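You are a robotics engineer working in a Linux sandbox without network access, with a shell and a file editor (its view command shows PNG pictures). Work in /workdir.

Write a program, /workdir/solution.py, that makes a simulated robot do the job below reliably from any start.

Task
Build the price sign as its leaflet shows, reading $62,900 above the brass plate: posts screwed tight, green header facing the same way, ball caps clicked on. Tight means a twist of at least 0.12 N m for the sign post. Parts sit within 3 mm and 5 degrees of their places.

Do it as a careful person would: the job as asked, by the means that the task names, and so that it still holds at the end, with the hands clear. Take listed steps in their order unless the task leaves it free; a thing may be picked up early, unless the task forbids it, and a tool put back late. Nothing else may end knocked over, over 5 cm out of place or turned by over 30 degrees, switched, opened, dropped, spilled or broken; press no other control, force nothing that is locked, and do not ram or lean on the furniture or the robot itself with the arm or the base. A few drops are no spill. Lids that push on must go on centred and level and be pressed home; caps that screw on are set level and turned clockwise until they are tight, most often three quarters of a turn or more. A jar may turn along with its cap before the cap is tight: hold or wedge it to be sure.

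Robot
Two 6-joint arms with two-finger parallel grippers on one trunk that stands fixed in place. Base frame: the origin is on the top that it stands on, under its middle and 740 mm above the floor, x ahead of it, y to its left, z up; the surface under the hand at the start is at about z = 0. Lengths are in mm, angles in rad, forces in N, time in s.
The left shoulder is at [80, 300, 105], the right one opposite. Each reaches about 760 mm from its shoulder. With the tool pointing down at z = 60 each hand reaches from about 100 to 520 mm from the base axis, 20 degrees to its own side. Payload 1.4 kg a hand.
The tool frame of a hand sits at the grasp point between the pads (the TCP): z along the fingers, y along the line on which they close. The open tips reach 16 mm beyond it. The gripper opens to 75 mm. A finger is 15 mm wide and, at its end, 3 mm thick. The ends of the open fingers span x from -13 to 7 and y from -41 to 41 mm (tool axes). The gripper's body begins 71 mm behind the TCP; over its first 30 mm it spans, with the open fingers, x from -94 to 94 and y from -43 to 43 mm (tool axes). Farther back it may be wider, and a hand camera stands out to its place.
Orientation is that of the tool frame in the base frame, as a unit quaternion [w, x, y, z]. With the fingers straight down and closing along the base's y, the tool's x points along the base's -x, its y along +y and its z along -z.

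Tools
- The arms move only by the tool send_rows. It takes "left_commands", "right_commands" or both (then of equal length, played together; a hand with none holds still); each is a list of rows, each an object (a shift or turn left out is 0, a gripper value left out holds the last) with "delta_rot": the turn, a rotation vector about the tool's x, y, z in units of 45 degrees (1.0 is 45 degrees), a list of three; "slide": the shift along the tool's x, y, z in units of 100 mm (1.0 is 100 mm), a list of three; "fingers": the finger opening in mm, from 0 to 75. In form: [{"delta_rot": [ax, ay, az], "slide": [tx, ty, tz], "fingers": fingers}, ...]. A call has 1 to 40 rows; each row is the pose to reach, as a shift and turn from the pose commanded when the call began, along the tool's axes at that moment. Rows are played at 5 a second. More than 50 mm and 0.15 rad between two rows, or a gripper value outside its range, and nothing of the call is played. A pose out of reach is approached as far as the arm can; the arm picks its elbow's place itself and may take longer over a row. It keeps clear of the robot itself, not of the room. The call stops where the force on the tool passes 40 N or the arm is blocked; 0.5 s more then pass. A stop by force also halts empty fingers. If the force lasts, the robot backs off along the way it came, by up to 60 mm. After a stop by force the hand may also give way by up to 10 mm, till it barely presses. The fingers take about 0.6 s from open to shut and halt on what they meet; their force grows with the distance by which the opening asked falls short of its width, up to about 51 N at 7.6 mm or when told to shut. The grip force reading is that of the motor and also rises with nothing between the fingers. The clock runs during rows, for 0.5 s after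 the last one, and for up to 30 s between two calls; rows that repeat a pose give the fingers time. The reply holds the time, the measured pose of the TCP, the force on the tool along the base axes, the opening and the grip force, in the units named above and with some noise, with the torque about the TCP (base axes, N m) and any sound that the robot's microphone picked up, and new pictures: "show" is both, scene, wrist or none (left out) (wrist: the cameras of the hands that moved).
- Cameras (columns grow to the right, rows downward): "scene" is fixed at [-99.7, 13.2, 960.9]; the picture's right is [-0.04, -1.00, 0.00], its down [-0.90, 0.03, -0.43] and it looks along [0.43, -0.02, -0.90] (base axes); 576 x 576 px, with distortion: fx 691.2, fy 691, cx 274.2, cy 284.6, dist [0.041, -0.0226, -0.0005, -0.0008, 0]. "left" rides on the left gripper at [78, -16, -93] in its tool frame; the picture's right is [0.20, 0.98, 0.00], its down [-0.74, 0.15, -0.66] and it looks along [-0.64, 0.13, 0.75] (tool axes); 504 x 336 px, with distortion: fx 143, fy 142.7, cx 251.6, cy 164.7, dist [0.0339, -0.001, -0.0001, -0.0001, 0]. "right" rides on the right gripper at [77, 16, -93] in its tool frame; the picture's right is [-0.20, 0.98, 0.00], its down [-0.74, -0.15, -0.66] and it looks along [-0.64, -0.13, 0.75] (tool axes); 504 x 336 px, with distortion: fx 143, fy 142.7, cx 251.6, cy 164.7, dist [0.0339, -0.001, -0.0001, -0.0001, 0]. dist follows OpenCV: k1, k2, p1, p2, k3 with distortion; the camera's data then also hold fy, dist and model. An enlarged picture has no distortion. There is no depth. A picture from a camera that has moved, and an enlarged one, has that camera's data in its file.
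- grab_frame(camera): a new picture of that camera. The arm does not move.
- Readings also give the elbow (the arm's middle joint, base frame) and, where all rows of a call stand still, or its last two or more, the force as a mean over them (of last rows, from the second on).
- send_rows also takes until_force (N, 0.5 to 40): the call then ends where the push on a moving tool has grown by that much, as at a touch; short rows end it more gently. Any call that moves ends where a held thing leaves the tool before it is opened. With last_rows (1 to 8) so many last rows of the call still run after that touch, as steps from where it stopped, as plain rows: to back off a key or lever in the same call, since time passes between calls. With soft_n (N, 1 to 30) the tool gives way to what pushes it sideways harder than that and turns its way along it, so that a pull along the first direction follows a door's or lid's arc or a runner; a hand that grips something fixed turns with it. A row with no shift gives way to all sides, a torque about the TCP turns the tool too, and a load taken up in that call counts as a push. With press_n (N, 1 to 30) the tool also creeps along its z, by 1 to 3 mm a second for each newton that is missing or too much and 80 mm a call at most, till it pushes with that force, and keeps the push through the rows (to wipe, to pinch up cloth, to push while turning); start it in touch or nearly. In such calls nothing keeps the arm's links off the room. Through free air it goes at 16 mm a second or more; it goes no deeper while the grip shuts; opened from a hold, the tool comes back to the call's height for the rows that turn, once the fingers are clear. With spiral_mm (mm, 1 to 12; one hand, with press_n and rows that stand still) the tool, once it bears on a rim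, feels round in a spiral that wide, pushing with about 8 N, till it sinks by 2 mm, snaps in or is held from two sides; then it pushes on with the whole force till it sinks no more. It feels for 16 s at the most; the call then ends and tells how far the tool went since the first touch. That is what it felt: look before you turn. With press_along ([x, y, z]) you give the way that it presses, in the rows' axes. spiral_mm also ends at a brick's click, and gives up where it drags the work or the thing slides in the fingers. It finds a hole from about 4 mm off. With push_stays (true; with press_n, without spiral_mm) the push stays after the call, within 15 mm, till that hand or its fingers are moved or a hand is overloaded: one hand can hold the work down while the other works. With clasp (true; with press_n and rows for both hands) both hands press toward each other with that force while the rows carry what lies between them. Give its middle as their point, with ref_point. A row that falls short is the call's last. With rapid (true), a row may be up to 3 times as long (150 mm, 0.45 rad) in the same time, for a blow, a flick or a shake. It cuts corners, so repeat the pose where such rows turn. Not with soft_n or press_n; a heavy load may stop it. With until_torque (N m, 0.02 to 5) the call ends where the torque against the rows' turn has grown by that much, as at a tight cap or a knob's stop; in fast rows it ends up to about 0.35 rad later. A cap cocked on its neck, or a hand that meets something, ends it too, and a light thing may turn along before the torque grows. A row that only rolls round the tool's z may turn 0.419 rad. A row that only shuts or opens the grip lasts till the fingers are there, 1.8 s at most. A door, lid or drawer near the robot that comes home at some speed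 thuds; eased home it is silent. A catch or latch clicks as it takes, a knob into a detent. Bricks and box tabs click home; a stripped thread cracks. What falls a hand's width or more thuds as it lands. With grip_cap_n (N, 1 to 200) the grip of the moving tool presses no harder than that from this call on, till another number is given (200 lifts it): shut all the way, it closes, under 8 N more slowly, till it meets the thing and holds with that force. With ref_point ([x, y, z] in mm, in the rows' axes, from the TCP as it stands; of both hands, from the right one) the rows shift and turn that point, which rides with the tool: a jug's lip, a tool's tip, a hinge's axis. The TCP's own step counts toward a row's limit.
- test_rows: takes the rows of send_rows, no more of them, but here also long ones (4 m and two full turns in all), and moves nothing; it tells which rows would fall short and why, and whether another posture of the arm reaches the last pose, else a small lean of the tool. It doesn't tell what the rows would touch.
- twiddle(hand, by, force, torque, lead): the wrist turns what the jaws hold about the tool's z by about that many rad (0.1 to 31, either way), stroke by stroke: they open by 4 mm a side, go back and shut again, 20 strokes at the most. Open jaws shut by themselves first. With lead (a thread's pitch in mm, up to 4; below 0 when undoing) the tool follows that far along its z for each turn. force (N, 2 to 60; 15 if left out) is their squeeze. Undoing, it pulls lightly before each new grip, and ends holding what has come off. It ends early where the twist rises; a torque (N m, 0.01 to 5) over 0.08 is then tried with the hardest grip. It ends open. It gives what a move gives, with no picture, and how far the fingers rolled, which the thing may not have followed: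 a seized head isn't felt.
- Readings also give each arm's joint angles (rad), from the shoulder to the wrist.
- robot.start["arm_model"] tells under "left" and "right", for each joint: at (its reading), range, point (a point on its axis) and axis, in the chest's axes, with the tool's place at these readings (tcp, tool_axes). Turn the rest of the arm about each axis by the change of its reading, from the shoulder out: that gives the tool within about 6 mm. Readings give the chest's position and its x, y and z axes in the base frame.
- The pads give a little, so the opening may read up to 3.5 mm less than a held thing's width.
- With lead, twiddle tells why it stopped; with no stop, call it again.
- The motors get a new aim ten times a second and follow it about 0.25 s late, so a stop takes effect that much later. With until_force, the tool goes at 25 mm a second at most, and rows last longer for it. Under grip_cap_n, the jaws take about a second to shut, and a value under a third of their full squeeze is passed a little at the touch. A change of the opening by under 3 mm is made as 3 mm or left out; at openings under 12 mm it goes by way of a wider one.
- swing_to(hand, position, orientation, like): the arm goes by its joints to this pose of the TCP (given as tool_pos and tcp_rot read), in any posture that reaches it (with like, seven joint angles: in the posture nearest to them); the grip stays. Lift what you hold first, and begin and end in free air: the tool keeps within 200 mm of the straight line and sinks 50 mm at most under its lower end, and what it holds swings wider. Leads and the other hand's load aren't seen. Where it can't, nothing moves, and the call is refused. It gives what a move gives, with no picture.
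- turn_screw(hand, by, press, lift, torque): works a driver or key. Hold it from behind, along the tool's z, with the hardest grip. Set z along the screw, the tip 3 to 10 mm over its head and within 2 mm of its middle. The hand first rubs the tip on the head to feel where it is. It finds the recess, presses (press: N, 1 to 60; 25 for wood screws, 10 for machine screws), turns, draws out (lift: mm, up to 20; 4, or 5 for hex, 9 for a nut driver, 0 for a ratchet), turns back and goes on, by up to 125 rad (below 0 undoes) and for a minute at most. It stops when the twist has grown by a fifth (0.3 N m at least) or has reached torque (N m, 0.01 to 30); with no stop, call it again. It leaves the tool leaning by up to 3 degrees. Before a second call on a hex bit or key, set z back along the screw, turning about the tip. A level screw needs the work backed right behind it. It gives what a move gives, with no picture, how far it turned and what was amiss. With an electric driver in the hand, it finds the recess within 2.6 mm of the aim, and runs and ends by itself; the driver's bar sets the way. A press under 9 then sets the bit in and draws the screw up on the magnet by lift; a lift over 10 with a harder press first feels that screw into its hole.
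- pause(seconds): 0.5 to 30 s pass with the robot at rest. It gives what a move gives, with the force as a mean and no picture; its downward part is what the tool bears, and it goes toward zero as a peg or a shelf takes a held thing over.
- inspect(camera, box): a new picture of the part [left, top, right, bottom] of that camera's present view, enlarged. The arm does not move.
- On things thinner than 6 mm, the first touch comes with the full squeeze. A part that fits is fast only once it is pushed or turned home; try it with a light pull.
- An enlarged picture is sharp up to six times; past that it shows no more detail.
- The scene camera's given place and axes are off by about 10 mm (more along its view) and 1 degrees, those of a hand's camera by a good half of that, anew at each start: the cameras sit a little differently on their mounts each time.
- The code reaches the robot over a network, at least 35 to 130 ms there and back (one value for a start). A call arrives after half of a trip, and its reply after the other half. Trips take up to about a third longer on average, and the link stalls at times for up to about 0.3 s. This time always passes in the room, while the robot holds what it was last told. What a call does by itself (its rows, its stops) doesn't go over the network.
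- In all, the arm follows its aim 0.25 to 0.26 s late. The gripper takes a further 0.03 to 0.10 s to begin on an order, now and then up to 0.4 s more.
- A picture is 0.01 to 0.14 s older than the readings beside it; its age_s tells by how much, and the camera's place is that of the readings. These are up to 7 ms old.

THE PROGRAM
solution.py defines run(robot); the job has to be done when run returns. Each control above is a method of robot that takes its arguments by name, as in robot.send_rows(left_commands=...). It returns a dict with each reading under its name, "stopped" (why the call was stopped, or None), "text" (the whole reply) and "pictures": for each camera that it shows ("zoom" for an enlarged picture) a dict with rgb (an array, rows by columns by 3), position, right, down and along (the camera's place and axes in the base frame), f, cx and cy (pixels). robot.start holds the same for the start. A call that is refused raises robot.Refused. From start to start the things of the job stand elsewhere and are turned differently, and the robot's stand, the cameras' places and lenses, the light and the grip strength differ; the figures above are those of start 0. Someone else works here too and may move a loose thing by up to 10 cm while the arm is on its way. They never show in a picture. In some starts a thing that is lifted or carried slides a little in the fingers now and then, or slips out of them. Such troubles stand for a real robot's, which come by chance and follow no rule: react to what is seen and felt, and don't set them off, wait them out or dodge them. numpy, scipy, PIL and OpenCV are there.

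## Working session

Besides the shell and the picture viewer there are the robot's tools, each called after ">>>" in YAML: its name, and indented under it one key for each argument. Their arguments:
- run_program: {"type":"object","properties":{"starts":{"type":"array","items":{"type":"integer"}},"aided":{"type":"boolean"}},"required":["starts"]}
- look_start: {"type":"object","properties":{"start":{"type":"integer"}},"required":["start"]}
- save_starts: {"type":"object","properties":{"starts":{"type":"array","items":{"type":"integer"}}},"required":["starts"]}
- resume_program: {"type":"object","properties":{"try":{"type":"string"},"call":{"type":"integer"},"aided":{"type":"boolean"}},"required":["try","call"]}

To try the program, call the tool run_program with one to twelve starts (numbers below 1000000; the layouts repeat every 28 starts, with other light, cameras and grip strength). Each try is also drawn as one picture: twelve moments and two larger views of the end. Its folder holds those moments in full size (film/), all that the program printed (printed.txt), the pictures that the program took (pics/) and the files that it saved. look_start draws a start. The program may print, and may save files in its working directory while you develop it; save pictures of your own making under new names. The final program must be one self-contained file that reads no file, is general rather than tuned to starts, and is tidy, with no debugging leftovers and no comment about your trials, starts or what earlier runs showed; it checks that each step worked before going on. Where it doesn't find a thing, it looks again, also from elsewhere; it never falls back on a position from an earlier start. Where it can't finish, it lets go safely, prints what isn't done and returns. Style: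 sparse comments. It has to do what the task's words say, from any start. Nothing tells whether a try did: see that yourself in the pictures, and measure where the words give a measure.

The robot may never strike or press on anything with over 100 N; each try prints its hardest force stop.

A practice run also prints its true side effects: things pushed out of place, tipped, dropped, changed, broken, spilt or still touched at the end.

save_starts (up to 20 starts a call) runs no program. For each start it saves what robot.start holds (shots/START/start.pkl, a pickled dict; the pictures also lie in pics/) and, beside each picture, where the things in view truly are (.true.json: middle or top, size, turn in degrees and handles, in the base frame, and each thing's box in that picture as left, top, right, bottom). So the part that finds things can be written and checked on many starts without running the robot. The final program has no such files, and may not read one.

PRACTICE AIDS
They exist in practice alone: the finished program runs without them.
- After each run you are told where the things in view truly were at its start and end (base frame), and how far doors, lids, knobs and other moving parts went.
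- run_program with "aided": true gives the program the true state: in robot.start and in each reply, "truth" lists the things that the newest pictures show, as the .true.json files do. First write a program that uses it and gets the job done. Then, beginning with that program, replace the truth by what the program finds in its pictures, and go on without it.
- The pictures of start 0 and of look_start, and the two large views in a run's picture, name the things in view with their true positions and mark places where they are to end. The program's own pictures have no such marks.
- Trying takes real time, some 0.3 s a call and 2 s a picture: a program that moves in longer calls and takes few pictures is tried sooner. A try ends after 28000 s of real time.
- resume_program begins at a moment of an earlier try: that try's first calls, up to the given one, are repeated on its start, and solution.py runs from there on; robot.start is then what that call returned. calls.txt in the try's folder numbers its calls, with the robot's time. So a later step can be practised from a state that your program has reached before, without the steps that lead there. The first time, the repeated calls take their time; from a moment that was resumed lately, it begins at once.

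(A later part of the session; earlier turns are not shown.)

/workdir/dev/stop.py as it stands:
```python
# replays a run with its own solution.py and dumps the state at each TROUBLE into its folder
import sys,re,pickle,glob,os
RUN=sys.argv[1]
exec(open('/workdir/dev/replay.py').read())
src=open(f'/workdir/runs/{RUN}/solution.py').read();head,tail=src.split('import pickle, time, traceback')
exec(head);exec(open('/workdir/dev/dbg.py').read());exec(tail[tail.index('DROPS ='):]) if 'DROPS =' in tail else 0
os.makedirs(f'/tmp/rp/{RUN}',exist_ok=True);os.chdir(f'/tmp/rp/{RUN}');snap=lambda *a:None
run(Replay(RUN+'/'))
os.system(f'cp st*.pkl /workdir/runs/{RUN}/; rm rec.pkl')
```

```bash
cd /workdir && cat src/d_parts.py src/g_bench.py
```

```text
# ---------------------------------------------------------------- the parts and the gripper

PRICE, HEADING = "$62900", "heading"
PLINTH_TOP, SLOT_FLOOR, RACK_FLOOR, STUD_X = 26, 12.5, 5, 162
POST_FOOT, POST_SHOULDER, POST_TOP, BAR, BALL = 26.8, 69, 93, 12, 24.5
ABOVE, FROM_THE_HEAD = 28, range(10)
SPARE = 12  # Grasps of this cost and more only serve to get a fallen thing out of a tight spot.
DOWN = pose(np.diag([-1., 1, -1]))

# The strokes on a tile's face: x from its middle and z from its foot, in turn.
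GLYPHS = {
    "$": [[1, 59, 1, 22], [10, 50, 5, 53, -4, 53, -9, 48, -5, 43, 6, 39, 10, 33, 6, 28, -4, 28, -9, 32]],
    "0": [[0, 57, 6, 55, 10, 47, 10, 35, 6, 27, 0, 24, -6, 27, -11, 35, -11, 47, -6, 55, 0, 57]],
    "1": [[-7, 50, 1, 57, 1, 24]],
    "2": [[-14, 51, -10, 56, -3, 57, 3, 54, 5, 48, 2, 41, -14, 25, 5, 25], [14, 26, 12, 20]],
    "3": [[-9, 53, -3, 57, 5, 56, 9, 50, 7, 44, -1, 42, 7, 40, 11, 33, 7, 26, -1, 24, -9, 29]],
    "4": [[5, 24, 5, 57, -11, 34, 11, 34]],
    "5": [[9, 56, -8, 56, -9, 42, 0, 45, 8, 42, 10, 35, 7, 27, 0, 24, -6, 25, -10, 29]],
    "6": [[7, 57, 0, 57, -6, 53, -10, 44, -11, 34, -7, 27, 0, 24, 7, 27, 11, 34, 7, 41, 0, 43, -7, 41, -11, 34]],
    "7": [[-10, 56, 10, 56, -3, 24]],
    "8": [[0, 42, -8, 47, -7, 54, 0, 57, 7, 54, 8, 47, 0, 42, -10, 36, -8, 27, 0, 24, 8, 27, 10, 36, 0, 42]],
    "9": [[-7, 24, 0, 25, 6, 28, 10, 37, 11, 48, 7, 55, 0, 57, -7, 55, -11, 48, -7, 41, 0, 39, 7, 41, 11, 48]],
}

Grasp = namedtuple("Grasp", "pose width gap cost back")
Kind = namedtuple("Kind", "name shape rests grasps round", defaults=((), False))


def slot_rims(count, pitch, z):
    rims = []
    for x, s in itertools.product((np.arange(count) - (count - 1) / 2) * pitch, (-1, 1)):
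        rims.append([(x - 21.6, s * 4.6, z), (x + 21.6, s * 4.6, z), -s * Y])
        rims.append([(x + s * 21.6, -4.6, z), (x + s * 21.6, 4.6, z), -s * X])
    return rims


def lying(shape, T, count):
    """A resting pose on the table and the headings to try for it."""
    return shift(z=-apply(T, shape.pts)[:, 2].min()) @ T, np.arange(count) * 2 * np.pi / count


def grasps(at, closing, width, ahead, tilts, back=0., cost=0., opening=22, ways=(1, -1)):
    """Grasps from back mm behind a point: the fingers close along a line and point ahead, tilted about that line."""
    axes = [(way * closing, rot(way * closing * tilt * DEG) @ ahead, tilt) for way in ways for tilt in tilts]
    return [Grasp(pose(np.c_[np.cross(y, z), y, z], at - back * z), width, width + opening,
                  cost + (tilt / 45) ** 2 * (not back), back) for y, z, tilt in axes]


def tile_grasps():
    """By the faces from the head; then, to right a tile, by the faces from a side, by the edges and by the ends."""
    def across(at, closing, width, tilts, cost, opening):
        return [grasp for side in (Y, -Y) for tilt in tilts
                for grasp in grasps(at, closing, width, side, [tilt], 13.5 + 0.087 * abs(tilt), cost, opening)]

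    found, fan = grasps(60 * Z, Y, 8, -Z, (0, -15, 15, -30, 30)), (0, -14, 14, -28, 28, -43, 43)
    found += grasps(43 * Z, Y, 8, -Z, (-45, 45), 18, 5) + grasps(33 * Z, Y, 8, -Z, (-90, 90), 14, 5)
    for z in (30, 52):
        found += across(z * Z, X, 42, (-43, -25, 25, 43), 8 + (z < 40), 16)
    found += across(33 * Z, X, 42, [0], 8, 14)
    for x, z in itertools.product((-11, 0, 11), (11, 33, 55)):
        found += grasps(x * X + z * Z, Y, 8, -Z, range(0, 360, 20), 16, SPARE + np.hypot(x, z - 33) / 10, 13)
    for z in (8, 20, 33, 46, 58):
        found += across(z * Z, X, 42, fan, SPARE + abs(z - 33) / 10, 9)
    for x in (-12, 0, 12):
        found += across(x * X + 33 * Z, Z, 66, fan, SPARE + 1 + abs(x) / 6, 9)
    return found


def post_grasps():
    """From the top; then from the side, for one that lies."""
    found = grasps(66 * Z, Y, 20, -Z, [0], ways=[1])
    found += grasps(45 * Z, Y, 20, -Z, (-45, 45, -58, 58, -90, 90), 9, 3, 18, [1])
    for z in (10, 27, 45, 62):
        found += grasps(z * Z, Y, 20, -Z, [s * tilt for tilt in range(45, 136, 15) for s in (-1, 1)], 11, SPARE, 10, [1])
    return found


def header_grasps():
    """By the gable; then by the upper edge of the bar, for one that lies."""
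    found = grasps(58 * Z, Y, 8, -Z, (0, -12, 12, -24, 24, -36, 36))
    for x, side in itertools.product((0, -30, 30), (Y, -Y)):
        found += grasps(x * X + 6 * Z - 6 * side, Z, BAR, side, (0, -18, 18), 15.5, SPARE + abs(x) / 10, 10)
    return found


def cap_grasps():
    """By the ball; then by the ends."""
    tilts = [s * tilt for tilt in (15, 32, 50, 60, 72, 85, 100, 115, 130, 145) for s in (-1, 1)]
    return grasps(BALL * Z, Y, 25, -Z, tilts, 7, ways=[1]) + grasps(18 * Z, Z, 36, X, [0], 7, 2)


def make_kinds():
    level, along = np.eye(4), np.arange(0, 180, 4) * DEG
    plinth = Shape((box((-180, 180), (-36, 36), (3.3, PLINTH_TOP)), "red"),
                   *[(lathe((4, PLINTH_TOP), (4, 36.5), (3, 38), x=x), "brass") for x in (-STUD_X, STUD_X)],
                   rims=slot_rims(6, 47, PLINTH_TOP))
    rack = Shape((box((-215, 215), (-24.1, 24.1), (0, 16)), "wood"), rims=slot_rims(8, 52, 16))
    leaflet = Shape((Solid([(x, y + t, z) for x in (-210, 210) for t in (0, 3) for y, z in ((0, 0), (130, 266))]), "paper"))
    tile = Shape((box((-21, 21), (-4, 4), (0, 66)), "white"))
    gable = Solid([(x, y, z) for y in (-4, 4) for x, z in ((-125, BAR), (125, BAR), (125, 44), (-125, 44), (0, 80))])
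    header = Shape((box((-180, 180), (-16, 16), (0, BAR)), "green"), (gable, "green"))
    post = Shape((lathe((10.7, 0), (10.7, 12), (10, POST_SHOULDER)), "brass"),
                 (lathe((4, POST_SHOULDER), (4, 91.5), (3, POST_TOP)), "brass"))
    cap = Shape((lathe((10.4, 0), (10.4, 12.5), (7, 16)), "brass"),
                (lathe((7, 15), (12.3, 22), (12.5, 27.5), (9.5, 32), (3, 36)), "brass"))
    fallen = [(lying(tile, turn(axis, s * np.pi / 2), 1)[0], along[::3]) for s in (1, -1) for axis in (X, Y)]
    return (Kind("plinth", plinth, [(level, along)]),
            Kind("rack", rack, [(level, along)]),
            Kind("leaflet", leaflet, [(level, np.arange(-120, -59, 4) * DEG)]),
            Kind("tile", tile, [(level, along[::3]), *fallen], tile_grasps()),
            Kind("header", header, [(level, along), lying(header, turn(X, 100 * DEG), 90)], header_grasps()),
            Kind("post", post, [(level, [0]), lying(post, turn(Y, np.pi / 2), 24)], post_grasps(), True),
            Kind("cap", cap, [lying(cap, turn(Y, 85 * DEG), 24), (level, [0])], cap_grasps(), True))


PLINTH, RACK, LEAFLET, TILE, HEADER, POST, CAP = make_kinds()


def usual_grasps(kind):
    return [k for k, grasp in enumerate(kind.grasps) if grasp.cost < SPARE]


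def stances(kind):
    """The ways to set a thing down on the table: its pose when let go, its pose at rest, and a cost.

    A fallen header is let go tilted on an edge of its bar, from where it rocks upright.
    """
    if kind is HEADER:
        return [(shift(y=-s * 16) @ turn(X, s * tilt * DEG) @ shift(y=s * 16), np.eye(4), tilt / 6)
                for s, tilt in ((1, 0), (1, 30), (-1, 30))]
    return [(rest, rest, 3 * (kind is TILE)) for rest, _ in kind.rests]


def finger_kind(side):
    def section(z, back, front, thick, bevel):
        return [(back, 0, z), (front + bevel, side * min(bevel, 1), z), (front, side * thick, z),
                (back, side * min(thick, 5), z)]

    tip, middle, root = section(16, -5.5, 6, 3, 0), section(-13, -26.5, 7, 8, 3), section(-35, -37, 8, 16.5, 0)
    return Kind("finger", Shape((Solid(tip + middle), "dark"), (Solid(middle + root), "dark")), ())


FINGERS = {side: finger_kind(side) for side in (-1, 1)}
FINGER_BALLS = np.array([(x, y, z, r) for z, y, r, xs in (
    (14, 1.5, 2, (-4, 4)), (7, 2, 3, (-9, 4)), (-1, 3, 3.5, (-14, -5, 4)), (-13, 4, 5, (-22, -9, 4)),
    (-24, 6, 7, (-29, -13, 2)), (-36, 8, 9, (-45, -30, -15, 0)), (-47, 9, 11, (-64, -44)),
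    (-59, 9, 13, (-83, -58, -32, -4))) for x in xs], float)
PALM_BALLS = np.array([(x, y, -86, 16) for x in (-79, -55, -31, -7) for y in (-28, 0, 28)]
                      + [(-43, 0, -118, 44), (25, 0, -100, 16), (50, 0, -100, 16)])
TRUNK = Kind("trunk", Shape((lathe((52, 0), (52, 115), sides=8), "dark"), (box((-200, 24), (-24, 24), (95, 500)), "dark")), ())


def rack_slot(k):
    return shift((k - 3.5) * 52, 0, RACK_FLOOR)


def plinth_slot(k):
    return shift((k - 2.5) * 47, 0, SLOT_FLOOR)


# ---------------------------------------------------------------- finding the things

class Trouble(Exception):
    """A step did not work out."""


class Bench:
    """The cameras, the arms and the things on the table."""

    def __init__(self, robot):
        self.robot, self.belief, self.dice = robot, Belief(), np.random.default_rng(0)
        self.arms = [Arm(robot, self.belief, side) for side in ("left", "right")]
        self.scene = Camera(self.belief, "scene", robot.start["pictures"]["scene"])
        self.plinth, self.rack, self.leaflet, self.header, self.trunk = (
            Thing(self.belief, kind) for kind in (PLINTH, RACK, LEAFLET, HEADER, TRUNK))
        self.posts, self.caps, self.tiles = ([Thing(self.belief, kind) for _ in range(count)]
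                                             for kind, count in ((POST, 2), (CAP, 2), (TILE, 8)))
        self.trunk.attach(self.belief, np.eye(4), 0)
        for k, tile in enumerate(self.tiles):
            tile.attach(self.rack, rack_slot(k), IN_SLOT)
        self.sides = -320, 320
        self.things = [self.leaflet, self.plinth, self.rack, self.header, *self.posts, *self.caps, *self.tiles]

    def other(self, arm):
        return self.arms[arm is self.arms[0]]

    def located(self):
        return [thing for thing in self.things if thing.located] + [self.trunk]

    def landmarks(self, wide):
        """The things that tell a hand's camera where it is; a wide view also uses the loose ones."""
        built = [part for part in (*self.posts, self.header) if part.parent is self.plinth]
        loose = [part for part in (self.header, *self.posts, *self.caps) if wide and part.parent is self.belief]
        return [self.plinth, self.rack, *built, *loose]

    def blockers(self):
        return self.located() + [part for arm in self.arms for part in (arm, *arm.fingers.values())]

    def shoot(self, camera, reply=None):
        if not reply or camera.name not in reply["pictures"]:
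            reply = self.robot.grab_frame(camera=camera.name)
        return Picture(reply["pictures"][camera.name], camera)

    def zoom(self, camera, pts, most=6., border=1.15):
        """An enlarged picture that takes in the points."""
        size = camera.lens.size
        px = np.clip(camera.lens.pixels(pts), 0, size)
        half = size * np.clip((border * np.ptp(px, axis=0) / size).max(), 1 / most, 0.99) / 2
        middle = np.clip((px.min(0) + px.max(0)) / 2, half, size - half)
        corners = np.r_[middle - half, middle + half].round().astype(int)
        return Picture(self.robot.inspect(camera=camera.name, box=corners.tolist())["pictures"]["zoom"], camera)

    def observe(self, pictures, things, doubt=None):
        things = [thing for thing in dict.fromkeys(things) if thing.located]
        shares = self.belief.observe(pictures, things, self.blockers(), doubt)
        snap(pictures, things, self)  #dbg
        return shares

    def freedom(self, thing):
        """How a thing may have shifted on the table or in the fingers."""
        if thing.parent is self.belief:
            return on_table(7, 2 + 100 / thing.shape.radius)
        return ROLLING if thing.kind is CAP else SLIDING

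    def check(self, pictures, things, landmarks=()):
        """Like observe, but loose things whose outline fits badly are tried again from other poses nearby."""
        belief, before = self.belief, self.belief.state()
        shares = self.observe(pictures, [*things, *landmarks])
        doubtful = [t for t in things if shares.get(t, 1) < 0.65 and (t.parent is belief or t.parent in self.arms)]
        if not doubtful:
            return shares
        belief.restore(before)
        self.observe(pictures, [thing for thing in (*things, *landmarks) if thing not in doubtful])
        for thing in doubtful:
            shares[thing] = self.realign(pictures, thing)
        snap(pictures, things, self)  #dbg
        return shares

    def realign(self, pictures, thing):
        """Fit a thing from several poses; the farther a firmly held one would have slid, the better it has to fit."""
        belief, held = self.belief, thing.parent in self.arms
        base, pts, trials = belief.state(), apply(thing.rel, thing.shape.pts), []
        for reach in (0, 0.01, 0.7, 0.7, 1, 1, 1.5, 1.5, 2, 2)[:10 if held else 4]:
            belief.restore(base)
            thing.loosen(self.freedom(thing) * (reach > 0))
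            nudge = np.zeros(len(belief.x))
            nudge[thing.at] = reach * self.freedom(thing) * self.dice.normal(size=6)
            share = belief.observe(pictures, [thing], self.blockers(), nudge=nudge).get(thing, 0)
            slide = norm(apply(thing.rel, thing.shape.pts) - pts, axis=1).max() * (held and thing.kind is not CAP)
            trials.append((share - (reach > 0) * (0.15 * (share < 0.75) + 0.025 * slide), share, belief.state()))
            if trials[-1][0] > 0.7:
                break
        _, share, state = max(trials, key=lambda trial: trial[0])
        belief.restore(state if share > SEEN else base)
        log("  RETRIED", thing.name, round(share, 2), [round(float(trial[1]), 2) for trial in trials], norm(apply(thing.rel, thing.shape.pts) - pts, axis=1).max().round(1))  #dbg
        return share

    def settle(self, shape, T):
        """How a thing that would rest at T on the bare table rests on what stands there."""
        centre = apply(T, shape.centre)
        pts, tilt = apply(T, shape.on_edges(2, 3)) - centre, np.zeros(3)
        near = [(solid, thing.pose) for thing in self.located() for solid, _ in thing.shape.solids
                if thing not in (self.leaflet, self.trunk)
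                and solid.distance(apply(inv(thing.pose), centre[None]))[0] < shape.radius]

        def ground(spots):
            return np.max([np.zeros(spots.shape[:-1])] + [solid.heights(place, spots) for solid, place in near], 0)

        if centre[2] > 15 or not ground(pts + centre).any():
            return shift(z=ground(centre)) @ T
        for step in (15, 5, 1.5):
            tilts = tilt + step * DEG * np.array(list(itertools.product(range(-3, 4), range(-3, 4), [0])))
            turned = pts @ Rotation.from_rotvec(-tilts).as_matrix()
            levels = (ground(turned + centre) - turned[..., 2]).max(1)
            tilt = tilts[levels.argmin()]
        return pose(rot(tilt), (*centre[:2], levels.min())) @ shift(*-centre) @ T

    def hidden(self, eye, pts, but):
        return np.any([b.hides(b.pose, eye, pts) for b in self.blockers() if b not in but], 0)

    def unexplained(self, pic, but):
        """A mask of the pixels that show free table within the job's area, things not yet located, or those in but."""
        grid = np.mgrid[4:pic.size[1]:8, 4:pic.size[0]:8][::-1].transpose(1, 2, 0)
        level, depth = (30, 45) if self.leaflet in but else (0, -12)
        spots = pic.on_plane(grid.reshape(-1, 2), level)
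        free = (spots[:, 0] > -30) & (norm(spots, axis=1) < 1100)
        if self.leaflet.located:
            x, y, _ = apply(inv(self.leaflet.pose), spots).T
            free &= (y < np.where(np.abs(x) < 260, depth, 45)) & (np.abs(spots[:, 1]) < 520)
        for part in self.arms:
            free &= ~part.hides(part.pose, pic.pose[:3, 3], spots)
        free = cv2.resize(free.reshape(grid.shape[:2]).astype(np.uint8), None, fx=8, fy=8, interpolation=cv2.INTER_NEAREST)
        free = window(free, (0, 0), pic.size) > 0
        for thing in self.located():
            if thing is not self.trunk and thing not in but:
                free &= cv2.dilate(pic.mask(thing.shape, thing.pose).astype(np.uint8), np.ones((5, 5))) == 0
        return free

    def votes(self, pic, kind, but=None, material=None):
        """For each pixel, from -1 to 1, how much it speaks for a thing of that kind."""
        if kind is TILE:
            votes = 1.15 * pic.likeness("paper") + 0.85 * pic.likeness("white") - 1
            return (votes * self.unexplained(pic, (but, self.rack, self.plinth, *self.posts, *self.caps))).astype(np.float32)
        against = 0.15 if kind in (PLINTH, RACK, LEAFLET) else 0.5
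        votes = (pic.likeness(material or kind.shape.material) - against) / (1 - against)
        return (votes * self.unexplained(pic, (but, self.leaflet))).astype(np.float32)

    def forget_moved(self, pic):
        """Drop the places of things on the table, and of those that a hand missed, unless the scene camera sees them."""
        for thing in self.things[1:]:
            if not thing.located or thing.parent in self.arms or (thing.seen and thing.parent is not self.belief):
                continue
            if thing.shape.radius > 100 and thing.parent is self.belief:
                slid = best_overlap(pic, self.votes(pic, thing.kind, thing), thing.shape, thing.pose, 120)[2]
                log("slid", thing.name, (slid - thing.pose)[:3, 3].round(1))  #dbg
                if norm((slid - thing.pose)[:3, 3]) > 12:
                    thing.lose()
                    continue
            if self.check([self.zoom(self.scene, thing.points())], [thing]).get(thing, thing.seen) < SEEN:
                thing.lose()
            thing.seen = True

    def search(self, pic):
        """Locate those missing things that the picture shows."""
        for thing in (self.leaflet, self.plinth, self.rack, self.header):
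            if not thing.located:
                self.search_large(pic, thing)
        for group in (self.posts + self.caps, self.tiles):
            tried = []
            for _ in range(10):
                missing = [thing for thing in group if thing.parent is None]
                if not missing:
                    break
                spots = [px for px in patches(pic, self.votes(pic, missing[0].kind, None, "bright brass"), 90)
                         if all(norm(px - old) > 3 for old in tried) and self.plausible(pic.on_plane(px, 20), missing)]
                if not spots:
                    break
                tried.append(min(spots, key=lambda px: self.remoteness(pic.on_plane(px, 20), missing)))
                self.search_small(pic, tried[-1], missing)
        self.widen()

    def widen(self):
        """Let the job's area take in all things that were found."""
        across = np.vstack([thing.points() for thing in self.located() if not thing.site and thing.parent not in self.arms])[:, 1]
        self.sides = min(self.sides[0], across.min() - 65), max(self.sides[1], across.max() + 65)

    @staticmethod
    def remoteness(spot, missing):
        return min(0 if thing.former_place is None else norm((thing.former_place - spot)[:2]) for thing in missing)

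    def plausible(self, spot, missing):
        """Whether one of the missing things can have got to a spot; round ones roll far."""
        return abs(spot[1]) < 520 and 0 < spot[0] < 620 and (missing[0].kind.round or self.remoteness(spot, missing) < 280)

    def search_large(self, pic, thing):
        votes = self.votes(pic, thing.kind)
        trials = [best_pose(pic, votes, thing.shape, thing.kind.rests[0], px) for px in patches(pic, votes, 1000)[:3]]
        for gain, fill, T in sorted(trials, key=lambda trial: -trial[0])[:2]:
            log("large", thing.name, round(gain), round(fill, 2), T[:3, 3].round(), round(yaw_of(T) / DEG))  #dbg
            if fill < 0.2:
                continue
            if T[:3, 0] @ thing.rel[:3, 0] < 0:
                T = T @ turn(Z, np.pi)
            thing.attach(self.belief, T, on_table(40, 4))
            if thing is self.leaflet:
                return
            close = self.zoom(pic.camera, thing.points())
            if self.observe([close], [thing], doubts(4, 2, 2, 1, 0.7, 1)).get(thing, 0) > SEEN:
                self.read(close, thing)
                return
            thing.parent = None

    def search_small(self, pic, px, missing):
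        spot = pic.on_plane(px, 30)
        close = self.zoom(pic.camera, spot + 55 * np.r_[np.eye(3), -np.eye(3)], most=6 if pic.camera is self.scene else 3)
        votes = self.votes(close, missing[0].kind)
        kinds = [TILE] if missing[0].kind is TILE else [POST, CAP]
        trials = [(*best_pose(close, votes, kind.shape, rest, close.pixels(spot), self.settle), kind, self.belief)
                  for kind in kinds for rest in kind.rests[:3]]
        for holder, slot in self.free_slots(self.rack, self.plinth) if TILE in kinds else ():
            trials.append((*best_overlap(close, votes, TILE.shape, holder.pose @ slot, 2)[:2], slot, TILE, holder))
        best, before, fits = max(trial[0] for trial in trials), self.belief.state(), []
        for gain, fill, T, kind, holder in trials:
            thing = next((thing for thing in missing if thing.kind is kind), None)
            if thing and gain > best * (0.3 if kind is TILE else 0.999) and fill > (0 if kind is TILE else 0.4):
                leaning = 0.03 < np.abs(T[2, :3]).max() < 0.99
                doubt = on_table(40, 8) + doubts(0, 0, 1, 3, 3, 0) * leaning if holder is self.belief else IN_SLOT
                placing = holder, T, doubt, apply(T, thing.shape.centre)
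                thing.attach(*placing)
                share = self.observe([close], [thing], doubts(1, 1, 1, 3, 3, 3)).get(thing, 0)
                log("small", kind.name, round(gain), round(fill, 2), round(share, 2), apply(thing.pose, thing.shape.centre).round(), T[2, :3].round(2), holder is self.belief)  #dbg
                if share + 0.3 * fill > 0.75 if kind is TILE else share > SEEN:
                    fits.append((share + 0.3 * gain / best, thing, placing, self.belief.state()))
                thing.parent = None
                self.belief.restore(before)
        if fits:
            _, thing, placing, state = max(fits, key=lambda fit: fit[0])
            thing.attach(*placing)
            self.belief.restore(state)
            self.read(close, thing)

    def free_slots(self, *holders):
        slots = {self.rack: map(rack_slot, range(8)), self.plinth: map(plinth_slot, range(6))}
        return [(holder, slot) for holder in holders if holder.located for slot in slots[holder]
                if all(abs((tile.rel - slot)[0, 3]) > 20 for tile in self.tiles if tile.parent is holder)]

    def read(self, pic, thing):
        if thing.kind is TILE:
            self.read_tile(pic, thing)
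        elif thing.kind is HEADER:
            self.read_header(pic, thing)

    @staticmethod
    def read_header(pic, header):
        """Tell the header's front, which bears light lettering, from its plain back."""
        for side in (np.eye(4), turn(Z, np.pi)):
            face = pic.face(header.pose @ side, (-73, 73), -4, (19, 38))
            if face is not None:
                dark, light = np.percentile(face.mean(-1), [20, 85])
                log("header text", light / dark)  #dbg
                if not 1.35 < light / dark < 2:
                    header.redefine(side if light > 1.5 * dark else side @ turn(Z, np.pi))
                    header.sign = HEADING
                return

    def shows_plate(self, pic):
        face = pic.face(self.plinth.pose, (-45, 45), -36, (-4, 32), least=0.03)
        log("plate", face is not None and np.median(pic.likeness("plate", face), 1).max())  #dbg
        return face is not None and np.median(pic.likeness("plate", face), 1).max() > 0.3

    @staticmethod
    def read_tile(pic, tile):
        """Find a tile's sign, and with it its front and its top; one that lies on its face has its foot tapered."""
        middle, readings = shift(*tile.shape.centre), []
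        flips = [np.eye(4), *(middle @ turn(axis, np.pi) @ inv(middle) for axis in (X, Y, Z))]
        for flip in flips:
            face = pic.face(tile.pose @ flip, (-21, 21), -4, (14, 66))
            if face is not None:
                readings.append((*read_glyph(face), flip))
        sign, fit, flip = max(readings, key=lambda reading: reading[1], default=(None, 0, None))
        if fit > 0.75:
            tile.sign = sign
            tile.redefine(flip)
        elif readings and abs(tile.pose[2, 1]) > 0.7:
            flips = [flip for flip in flips if (tile.pose @ flip)[2, 1] > 0]
            taper = end_taper(pic.face(tile.pose @ flips[0] @ turn(Z, np.pi), (-25, 25, 0.25), -4, (-3, 69, 0.25)))
            log("  taper", taper)  #dbg
            if 0.8 < abs(taper) < 4:
                tile.redefine(flips[int(taper < 0)])
```

```bash
cd /workdir && pkill -f stop.py; python3 build.py; cat dev/fake.py dev/f6.py dev/r1.py dev/st.py dev/d1.py; ls dev
```

```text
2419 lines
exec(open('/workdir/dev/lib.py').read())
import traceback
class Fake:
    class Refused(Exception): pass
    def __init__(s,n):
        s.start=pickle.load(open(f'/workdir/shots/{n}/start.pkl','rb'));s.r={k:v for k,v in s.start.items() if k.startswith(('left_','right_'))}
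        s.T={a:readpose(s.start,a) for a in('left','right')};s.ch={a:Chain(s.start,a) for a in s.T};s.t=0;s.hard=0;s.width=0
    def test_rows(s,**k): return {'text':'ok'}
    def send_rows(s,**k):
        a='left' if 'left_commands' in k else 'right';rows=k[a+'_commands'];assert 1<=len(rows)<=40,len(rows)
        P=np.eye(4)
        for r in rows:
            D=pose(rot(np.array(r['delta_rot'])*np.pi/4),np.array(r['slide'])*100)
            v=rotvec(inv(P)@D);pure=norm(D[:3,3])<1e-9 and norm(v[:2])<1e-9
            assert norm(D[:3,3]-P[:3,3])<50 and norm(v)<(0.419 if pure else 0.15),(D,P,v);P=D
            q=s.ch[a].inverse(s.T[a]@D);assert s.ch[a].margin(q)>-0.01 or k.get("until_force",0)>20,('limit',q)
        s.T[a]=s.T[a]@D;s.t+=len(rows)/5+.6;st=None
        if 'fingers' in r: s.r[a+'_finger_gap']=max(r['fingers'],s.width)if r['fingers']==0 else r['fingers']
        if k.get('until_torque',0)>.15:
            s.hard+=1
            if s.hard%6 in(5,0): st='torque'
        s.r[a+'_tool_pos']=s.T[a][:3,3];s.r[a+'_tcp_rot']=np.roll(Rotation.from_matrix(s.T[a][:3,:3]).as_quat(),1);s.r[a+'_joint angles']=np.insert(q,2,0)
        return dict(s.r,stopped=st,text='',pictures={},clock=s.t)
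Landing.sinks_to=lambda s,slack:s.descend(6)<slack
def _home(arm,cap): arm.snapped=arm.pose[2,2]<-.55
Job.press_home=staticmethod(_home)
def place(b,n):
    tr=truth(n);g=lambda nm:[t for t in tr if t['name']==nm]
    F=lambda t:flat(*t['centre'][:2],t['yaw']*DEG)
    b.plinth.attach(b.belief,F(g('sign plinth')[0]),0);b.header.attach(b.belief,F(g('sign header')[0]),0)
    d=g('dollar tile')[0];b.rack.attach(b.belief,F(d)@shift(26),0)
    for t,o in zip(b.posts,g('sign post')): t.attach(b.belief,F(o),0)
    for t,o in zip(b.caps,g('ball cap')):
        T=turn(Z,CAPYAW(o))@CAP.rests[0][0];T=shift(*(np.r_[o['centre'][:2],0]-apply(T,CAP.shape.centre)*[1,1,0]))@T;t.attach(b.belief,T,0)
    h=g('sign header')[0];yaw=h['yaw']*DEG;yaw=yaw if np.sin(yaw)<0 else yaw+np.pi
    b.leaflet.attach(b.belief,flat(*h['centre'][:2],yaw)@shift(100,85),0)
    for t,c in zip(b.tiles,'095$2036'): t.sign=None;t.true=c
    assert all(t.located for t in b.things),[t.name for t in b.things if not t.located]
def simulate(n,seed=0):
    global CAPYAW
    rng=np.random.default_rng(n+100*seed);CAPYAW=lambda o:rng.uniform(0,6.3) if seed else (o['yaw']+180)*DEG
    R=Fake(n);J=Job(R);b=J.bench;place(b,n);ev=[]
    b.shoot=lambda c,r=None:c.lens;b.zoom=lambda c,*a,**k:c.lens;b.observe=lambda pics,things,*a,**k:{t:1 for t in things};b.search=b.forget_moved=lambda p:None
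    b.read=lambda p,t:setattr(t,'sign',getattr(t,'true',HEADING))
    b.widen()
    truey=b.plinth.pose[:3,1].copy()
    if b.plinth.pose[1,0]>0: b.plinth.redefine(turn(Z,np.pi))
    b.shows_plate=lambda p:b.plinth.pose[:3,1]@truey>0
    pick=J.surround
    def p2(t,arm,k,h): R.width=t.kind.grasps[k].width;ev.append(f'{t.name[0]}{arm.name[0].upper()}{k}') if t.parent is not b.plinth else 0;pick(t,arm,k,h)
    J.surround=p2
    t0=time.time()
    try: J.build()
    except Exception as e: print(n,'EXC',repr(e)[:200],traceback.format_exc().split('\n')[-5:-3] if not isinstance(e,Trouble) else '')
    print(n,' '.join(ev),'sim',round(R.t),'cpu',round(time.time()-t0),flush=True)
    return J
if __name__=='__main__':
    for n in eval(sys.argv[1]): simulate(n,int(sys.argv[2]) if len(sys.argv)>2 else 0)
src=open('/workdir/dev/fake.py').read().split("def simulate")[0];exec(src)
def trial(n,seed):
    global CAPYAW
    rng=np.random.default_rng(n+100*seed);CAPYAW=lambda o:(o['yaw']+180)*DEG
    R=Fake(n);J=Job(R);b=J.bench;place(b,n);ev=[]
    b.shoot=lambda c,r=None:c.lens;b.zoom=lambda c,*a,**k:c.lens;b.observe=lambda pics,things,*a,**k:{t:1 for t in things};b.search=b.forget_moved=lambda p:None
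    b.read=lambda p,t:setattr(t,'sign',getattr(t,'true',HEADING));b.widen()
    for t in b.tiles: t.sign=t.true
    J.wake();k=rng.integers(6);order=[3,7,4,1,0,5]
    for j in range(k): b.tiles[order[j]].attach(b.plinth,plinth_slot(j),0);b.tiles[order[j]].site=J.steps[j].site
    t=b.tiles[order[k]];p=t.pose[:3,3];e=(b.plinth.pose@plinth_slot(k))[:3,3];t.parent=None
    while True:
        r=rng.choice([1,3,2,4,0],p=[.3,.3,.17,.17,.06]);xy=(p+rng.uniform(0,1)*(e-p))[:2]+rng.normal(0,45,2)
        st=TILE.rests[r][0];T=flat(*xy,rng.uniform(0,6.3))@shift(*-apply(st,TILE.shape.centre)[:2])@st
        T=b.settle(TILE.shape,T)
        if J.planner.gaps(apply(T,TILE.shape.skin),[t]).min()>-1.5: break
    t.attach(b.belief,T,0);pick=J.surround
    def p2(t,arm,k,h): R.width=t.kind.grasps[k].width;ev.append(f'{arm.name[0].upper()}{k}');pick(t,arm,k,h)
    J.surround=p2;t0=time.time();res='OK'
    pickle.dump((n,seed,T),open(f'/workdir/v/f6_{n}_{seed}.pkl','wb'))
    try: J.bring(t,J.steps[k].site,J.lower)
    except Exception as e: res='FAIL '+repr(e)[:60]+(str(traceback.format_exc().split('\n')[-5:-3]) if not isinstance(e,Trouble) else '')
    print(n,seed,'at',apply(T,TILE.shape.centre).round(),T[2,:3].round(1),'gap',J.planner.gaps(apply(T,TILE.shape.skin),[t]).min().round(),' '.join(ev),res,'cpu',round(time.time()-t0),flush=True)
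if __name__=='__main__':
    for seed in eval(sys.argv[2]):
        for n in eval(sys.argv[1]): trial(n,seed)
# first state after each drop: where the loose thing is, and its holds
exec(open('/workdir/dev/st.py').read())
import os
def states(pat):
    for d in sorted(glob.glob(f'/workdir/runs/{pat}*')):
        run=os.path.basename(d);L=[l for l in open(d+'/log.txt') if l.startswith(('TROUBLE','STEP'))];n=0;prev=''
        for l in L:
            if l.startswith('STEP'): step=l[5:].strip();prev='';continue
            n+=1
            if 'no way' in l and 'no way' not in prev and os.path.exists(f'{d}/st{n}.pkl'):
                J,b,P,S=load(f'{run}/st{n}');st=next(s for s in J.steps if s.name==step)
                yield f'{run[-3:]}/{n}',J,b,P,S,st,J.choose(st)
            prev=l
if __name__=='__main__':
  for name,J,b,P,S,st,t in states(sys.argv[1]):
    c=apply(t.pose,t.shape.centre);tr=min((x for x in S['truth'] if t.name in x['name']),key=lambda x:norm(c-x['centre']))
    H=P.holds(t,t.pose,0 if t.parent is b.belief else 12,askew=True)
    print(name,t.name,'held' if t.parent in b.arms else '',c.round(),t.pose[2,:3].round(1),'true',tr['centre'],tr['tilt'],'gap',P.gaps(apply(t.pose,t.shape.skin),[t]).min().round(),[(a.name[0],k) for a,k in H][:8],flush=True)
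exec(open('/workdir/dev/lib.py').read())
class Stub:
    class Refused(Exception): pass
    def __init__(s,start): s.start=start
    def test_rows(s,**k): return {'text':'ok'}
def load(name):
    S=pickle.load(open(f'/workdir/runs/{name}.pkl' if '/' in name else f'/workdir/v/st_{name}.pkl','rb'));J=Job(Stub(S['start']));b=J.bench;b.belief.restore(S['state']);b.sides=S['sides']
    for t,(p,t.pivot,t.rest,t.sign,t.former_sign,t.former_place,t.grasp) in zip(b.things,S['frames']):
        t.parent=None if p is None else b.belief if p=='w' else (b.arms if p[0]=='a' else b.things)[p[1]]
    for a,v in zip(b.arms,S['arms']):
        a.read,a.read_q,a.load,a.gap,a.angles,a.barred,h=v;a.cache=None;a.held=h and b.things[h];a.aim=a.read
        for s,f in a.fingers.items(): f.attach(a,shift(y=s*a.gap/2),0)
    J.done={k:b.things[v] for k,v in S['done'].items()}
    return J,b,J.planner,S
DROPS = {"tile": .6, "post": .7, "cap": .7, "header": 1.}
LAST = 11


class Dropper:
    """Practice only: lets the held thing go in the middle of a carry."""
    def __init__(self, robot):
        self.robot, self.start, self.Refused, self.armed = robot, robot.start, robot.Refused, None

    def __getattr__(self, name):
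        return getattr(self.robot, name)

    def send_rows(self, **kw):
        key = "left_commands" if "left_commands" in kw else "right_commands"
        if not self.armed:
            return self.robot.send_rows(**kw)
        n, width = self.armed
        rows = [dict(r) for r in kw[key]]
        n = min(n, len(rows) - 2)
        self.armed = None
        for r in rows[n:]:
            r["fingers"] = width + 14
        self.robot.send_rows(**{key: rows[:n + 3]})
        reply = dict(self.robot.send_rows(**{key: [{"fingers": 0}] * 3}))
        reply["stopped"] = "forced drop"
        return reply


def run(robot):
    robot = Dropper(Recorder(robot))
    job = Job(robot)
    dice = np.random.default_rng(int(abs(robot.start["left_tool_pos"][2]) * 10))
    travel, dropped = job.travel, set()

    def travel2(arm, goal, *a, **k):
        t = arm.held
        if t and id(t) not in dropped:
            dropped.add(id(t))
            if dice.uniform() < DROPS[t.name]:
                robot.armed = int(dice.integers(1, 7)), arm.gap
        return travel(arm, goal, *a, **k)

    job.travel = travel2
    job.wake()
    job.prepare()
    calibrate = job.calibrate
    job.calibrate = lambda arm: None
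    for step in job.steps[:LAST]:
        log("STEP", step.name)
        for attempt in range(4):
            try:
                if attempt:
                    job.back_off()
                    if attempt > 1:
                        job.empty_hands()
                    job.prepare()
                job.perform(step)
                print(step.name, "ok", attempt) if attempt else None
                break
            except (Trouble, robot.Refused) as trouble:
                log("TROUBLE", trouble)
                if "forced" not in str(trouble):
                    print(" ", str(trouble)[:70])
            except Exception:
                traceback.print_exc()
                break
        else:
            print(step.name, "FAILED")
            log("FAILED")
            if "tile" not in step.name:
                break
        job.back_off()
        job.empty_hands()
    job.finish()
arm.pkl
base.py
c1.py
c2.py
c3.py
d1.py
d2.py
d3.py
d4.py
d5.py
dbg.py
ed.py
ev.py
f2.py
f3.py
f4.py
f5.py
f6.py
fake.py
fing.pkl
g1.py
h1.py
h2.py
h3.py
h4.py
h5.py
ins.py
k1.py
k2.py
kin.py
lib.py
mv.py
ok.py
p1.py
p2.py
p3.py
pv.py
pv2.py
pv3.py
pvall.sh
q1.py
q2.py
q3.py
q4.py
q5.py
q6.py
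q7.py
r1.py
replay.py
rp.py
s1.py
skip.py
sl.py
sn.py
st.py
stop.py
t1.py
t10.py
t11.py
t12.py
t13.py
t14.py
t15.py
t16.py
t17.py
t18.py
t19.py
t2.py
t20.py
t21.py
t22.py
t23.py
t24.py
t25.py
t26.py
t27.py
t28.py
t29.py
t3.py
t30.py
t31.py
t32.py
t4.py
t5.py
t6.py
t7.py
t8.py
t9.py
tr.py
tt.py
```

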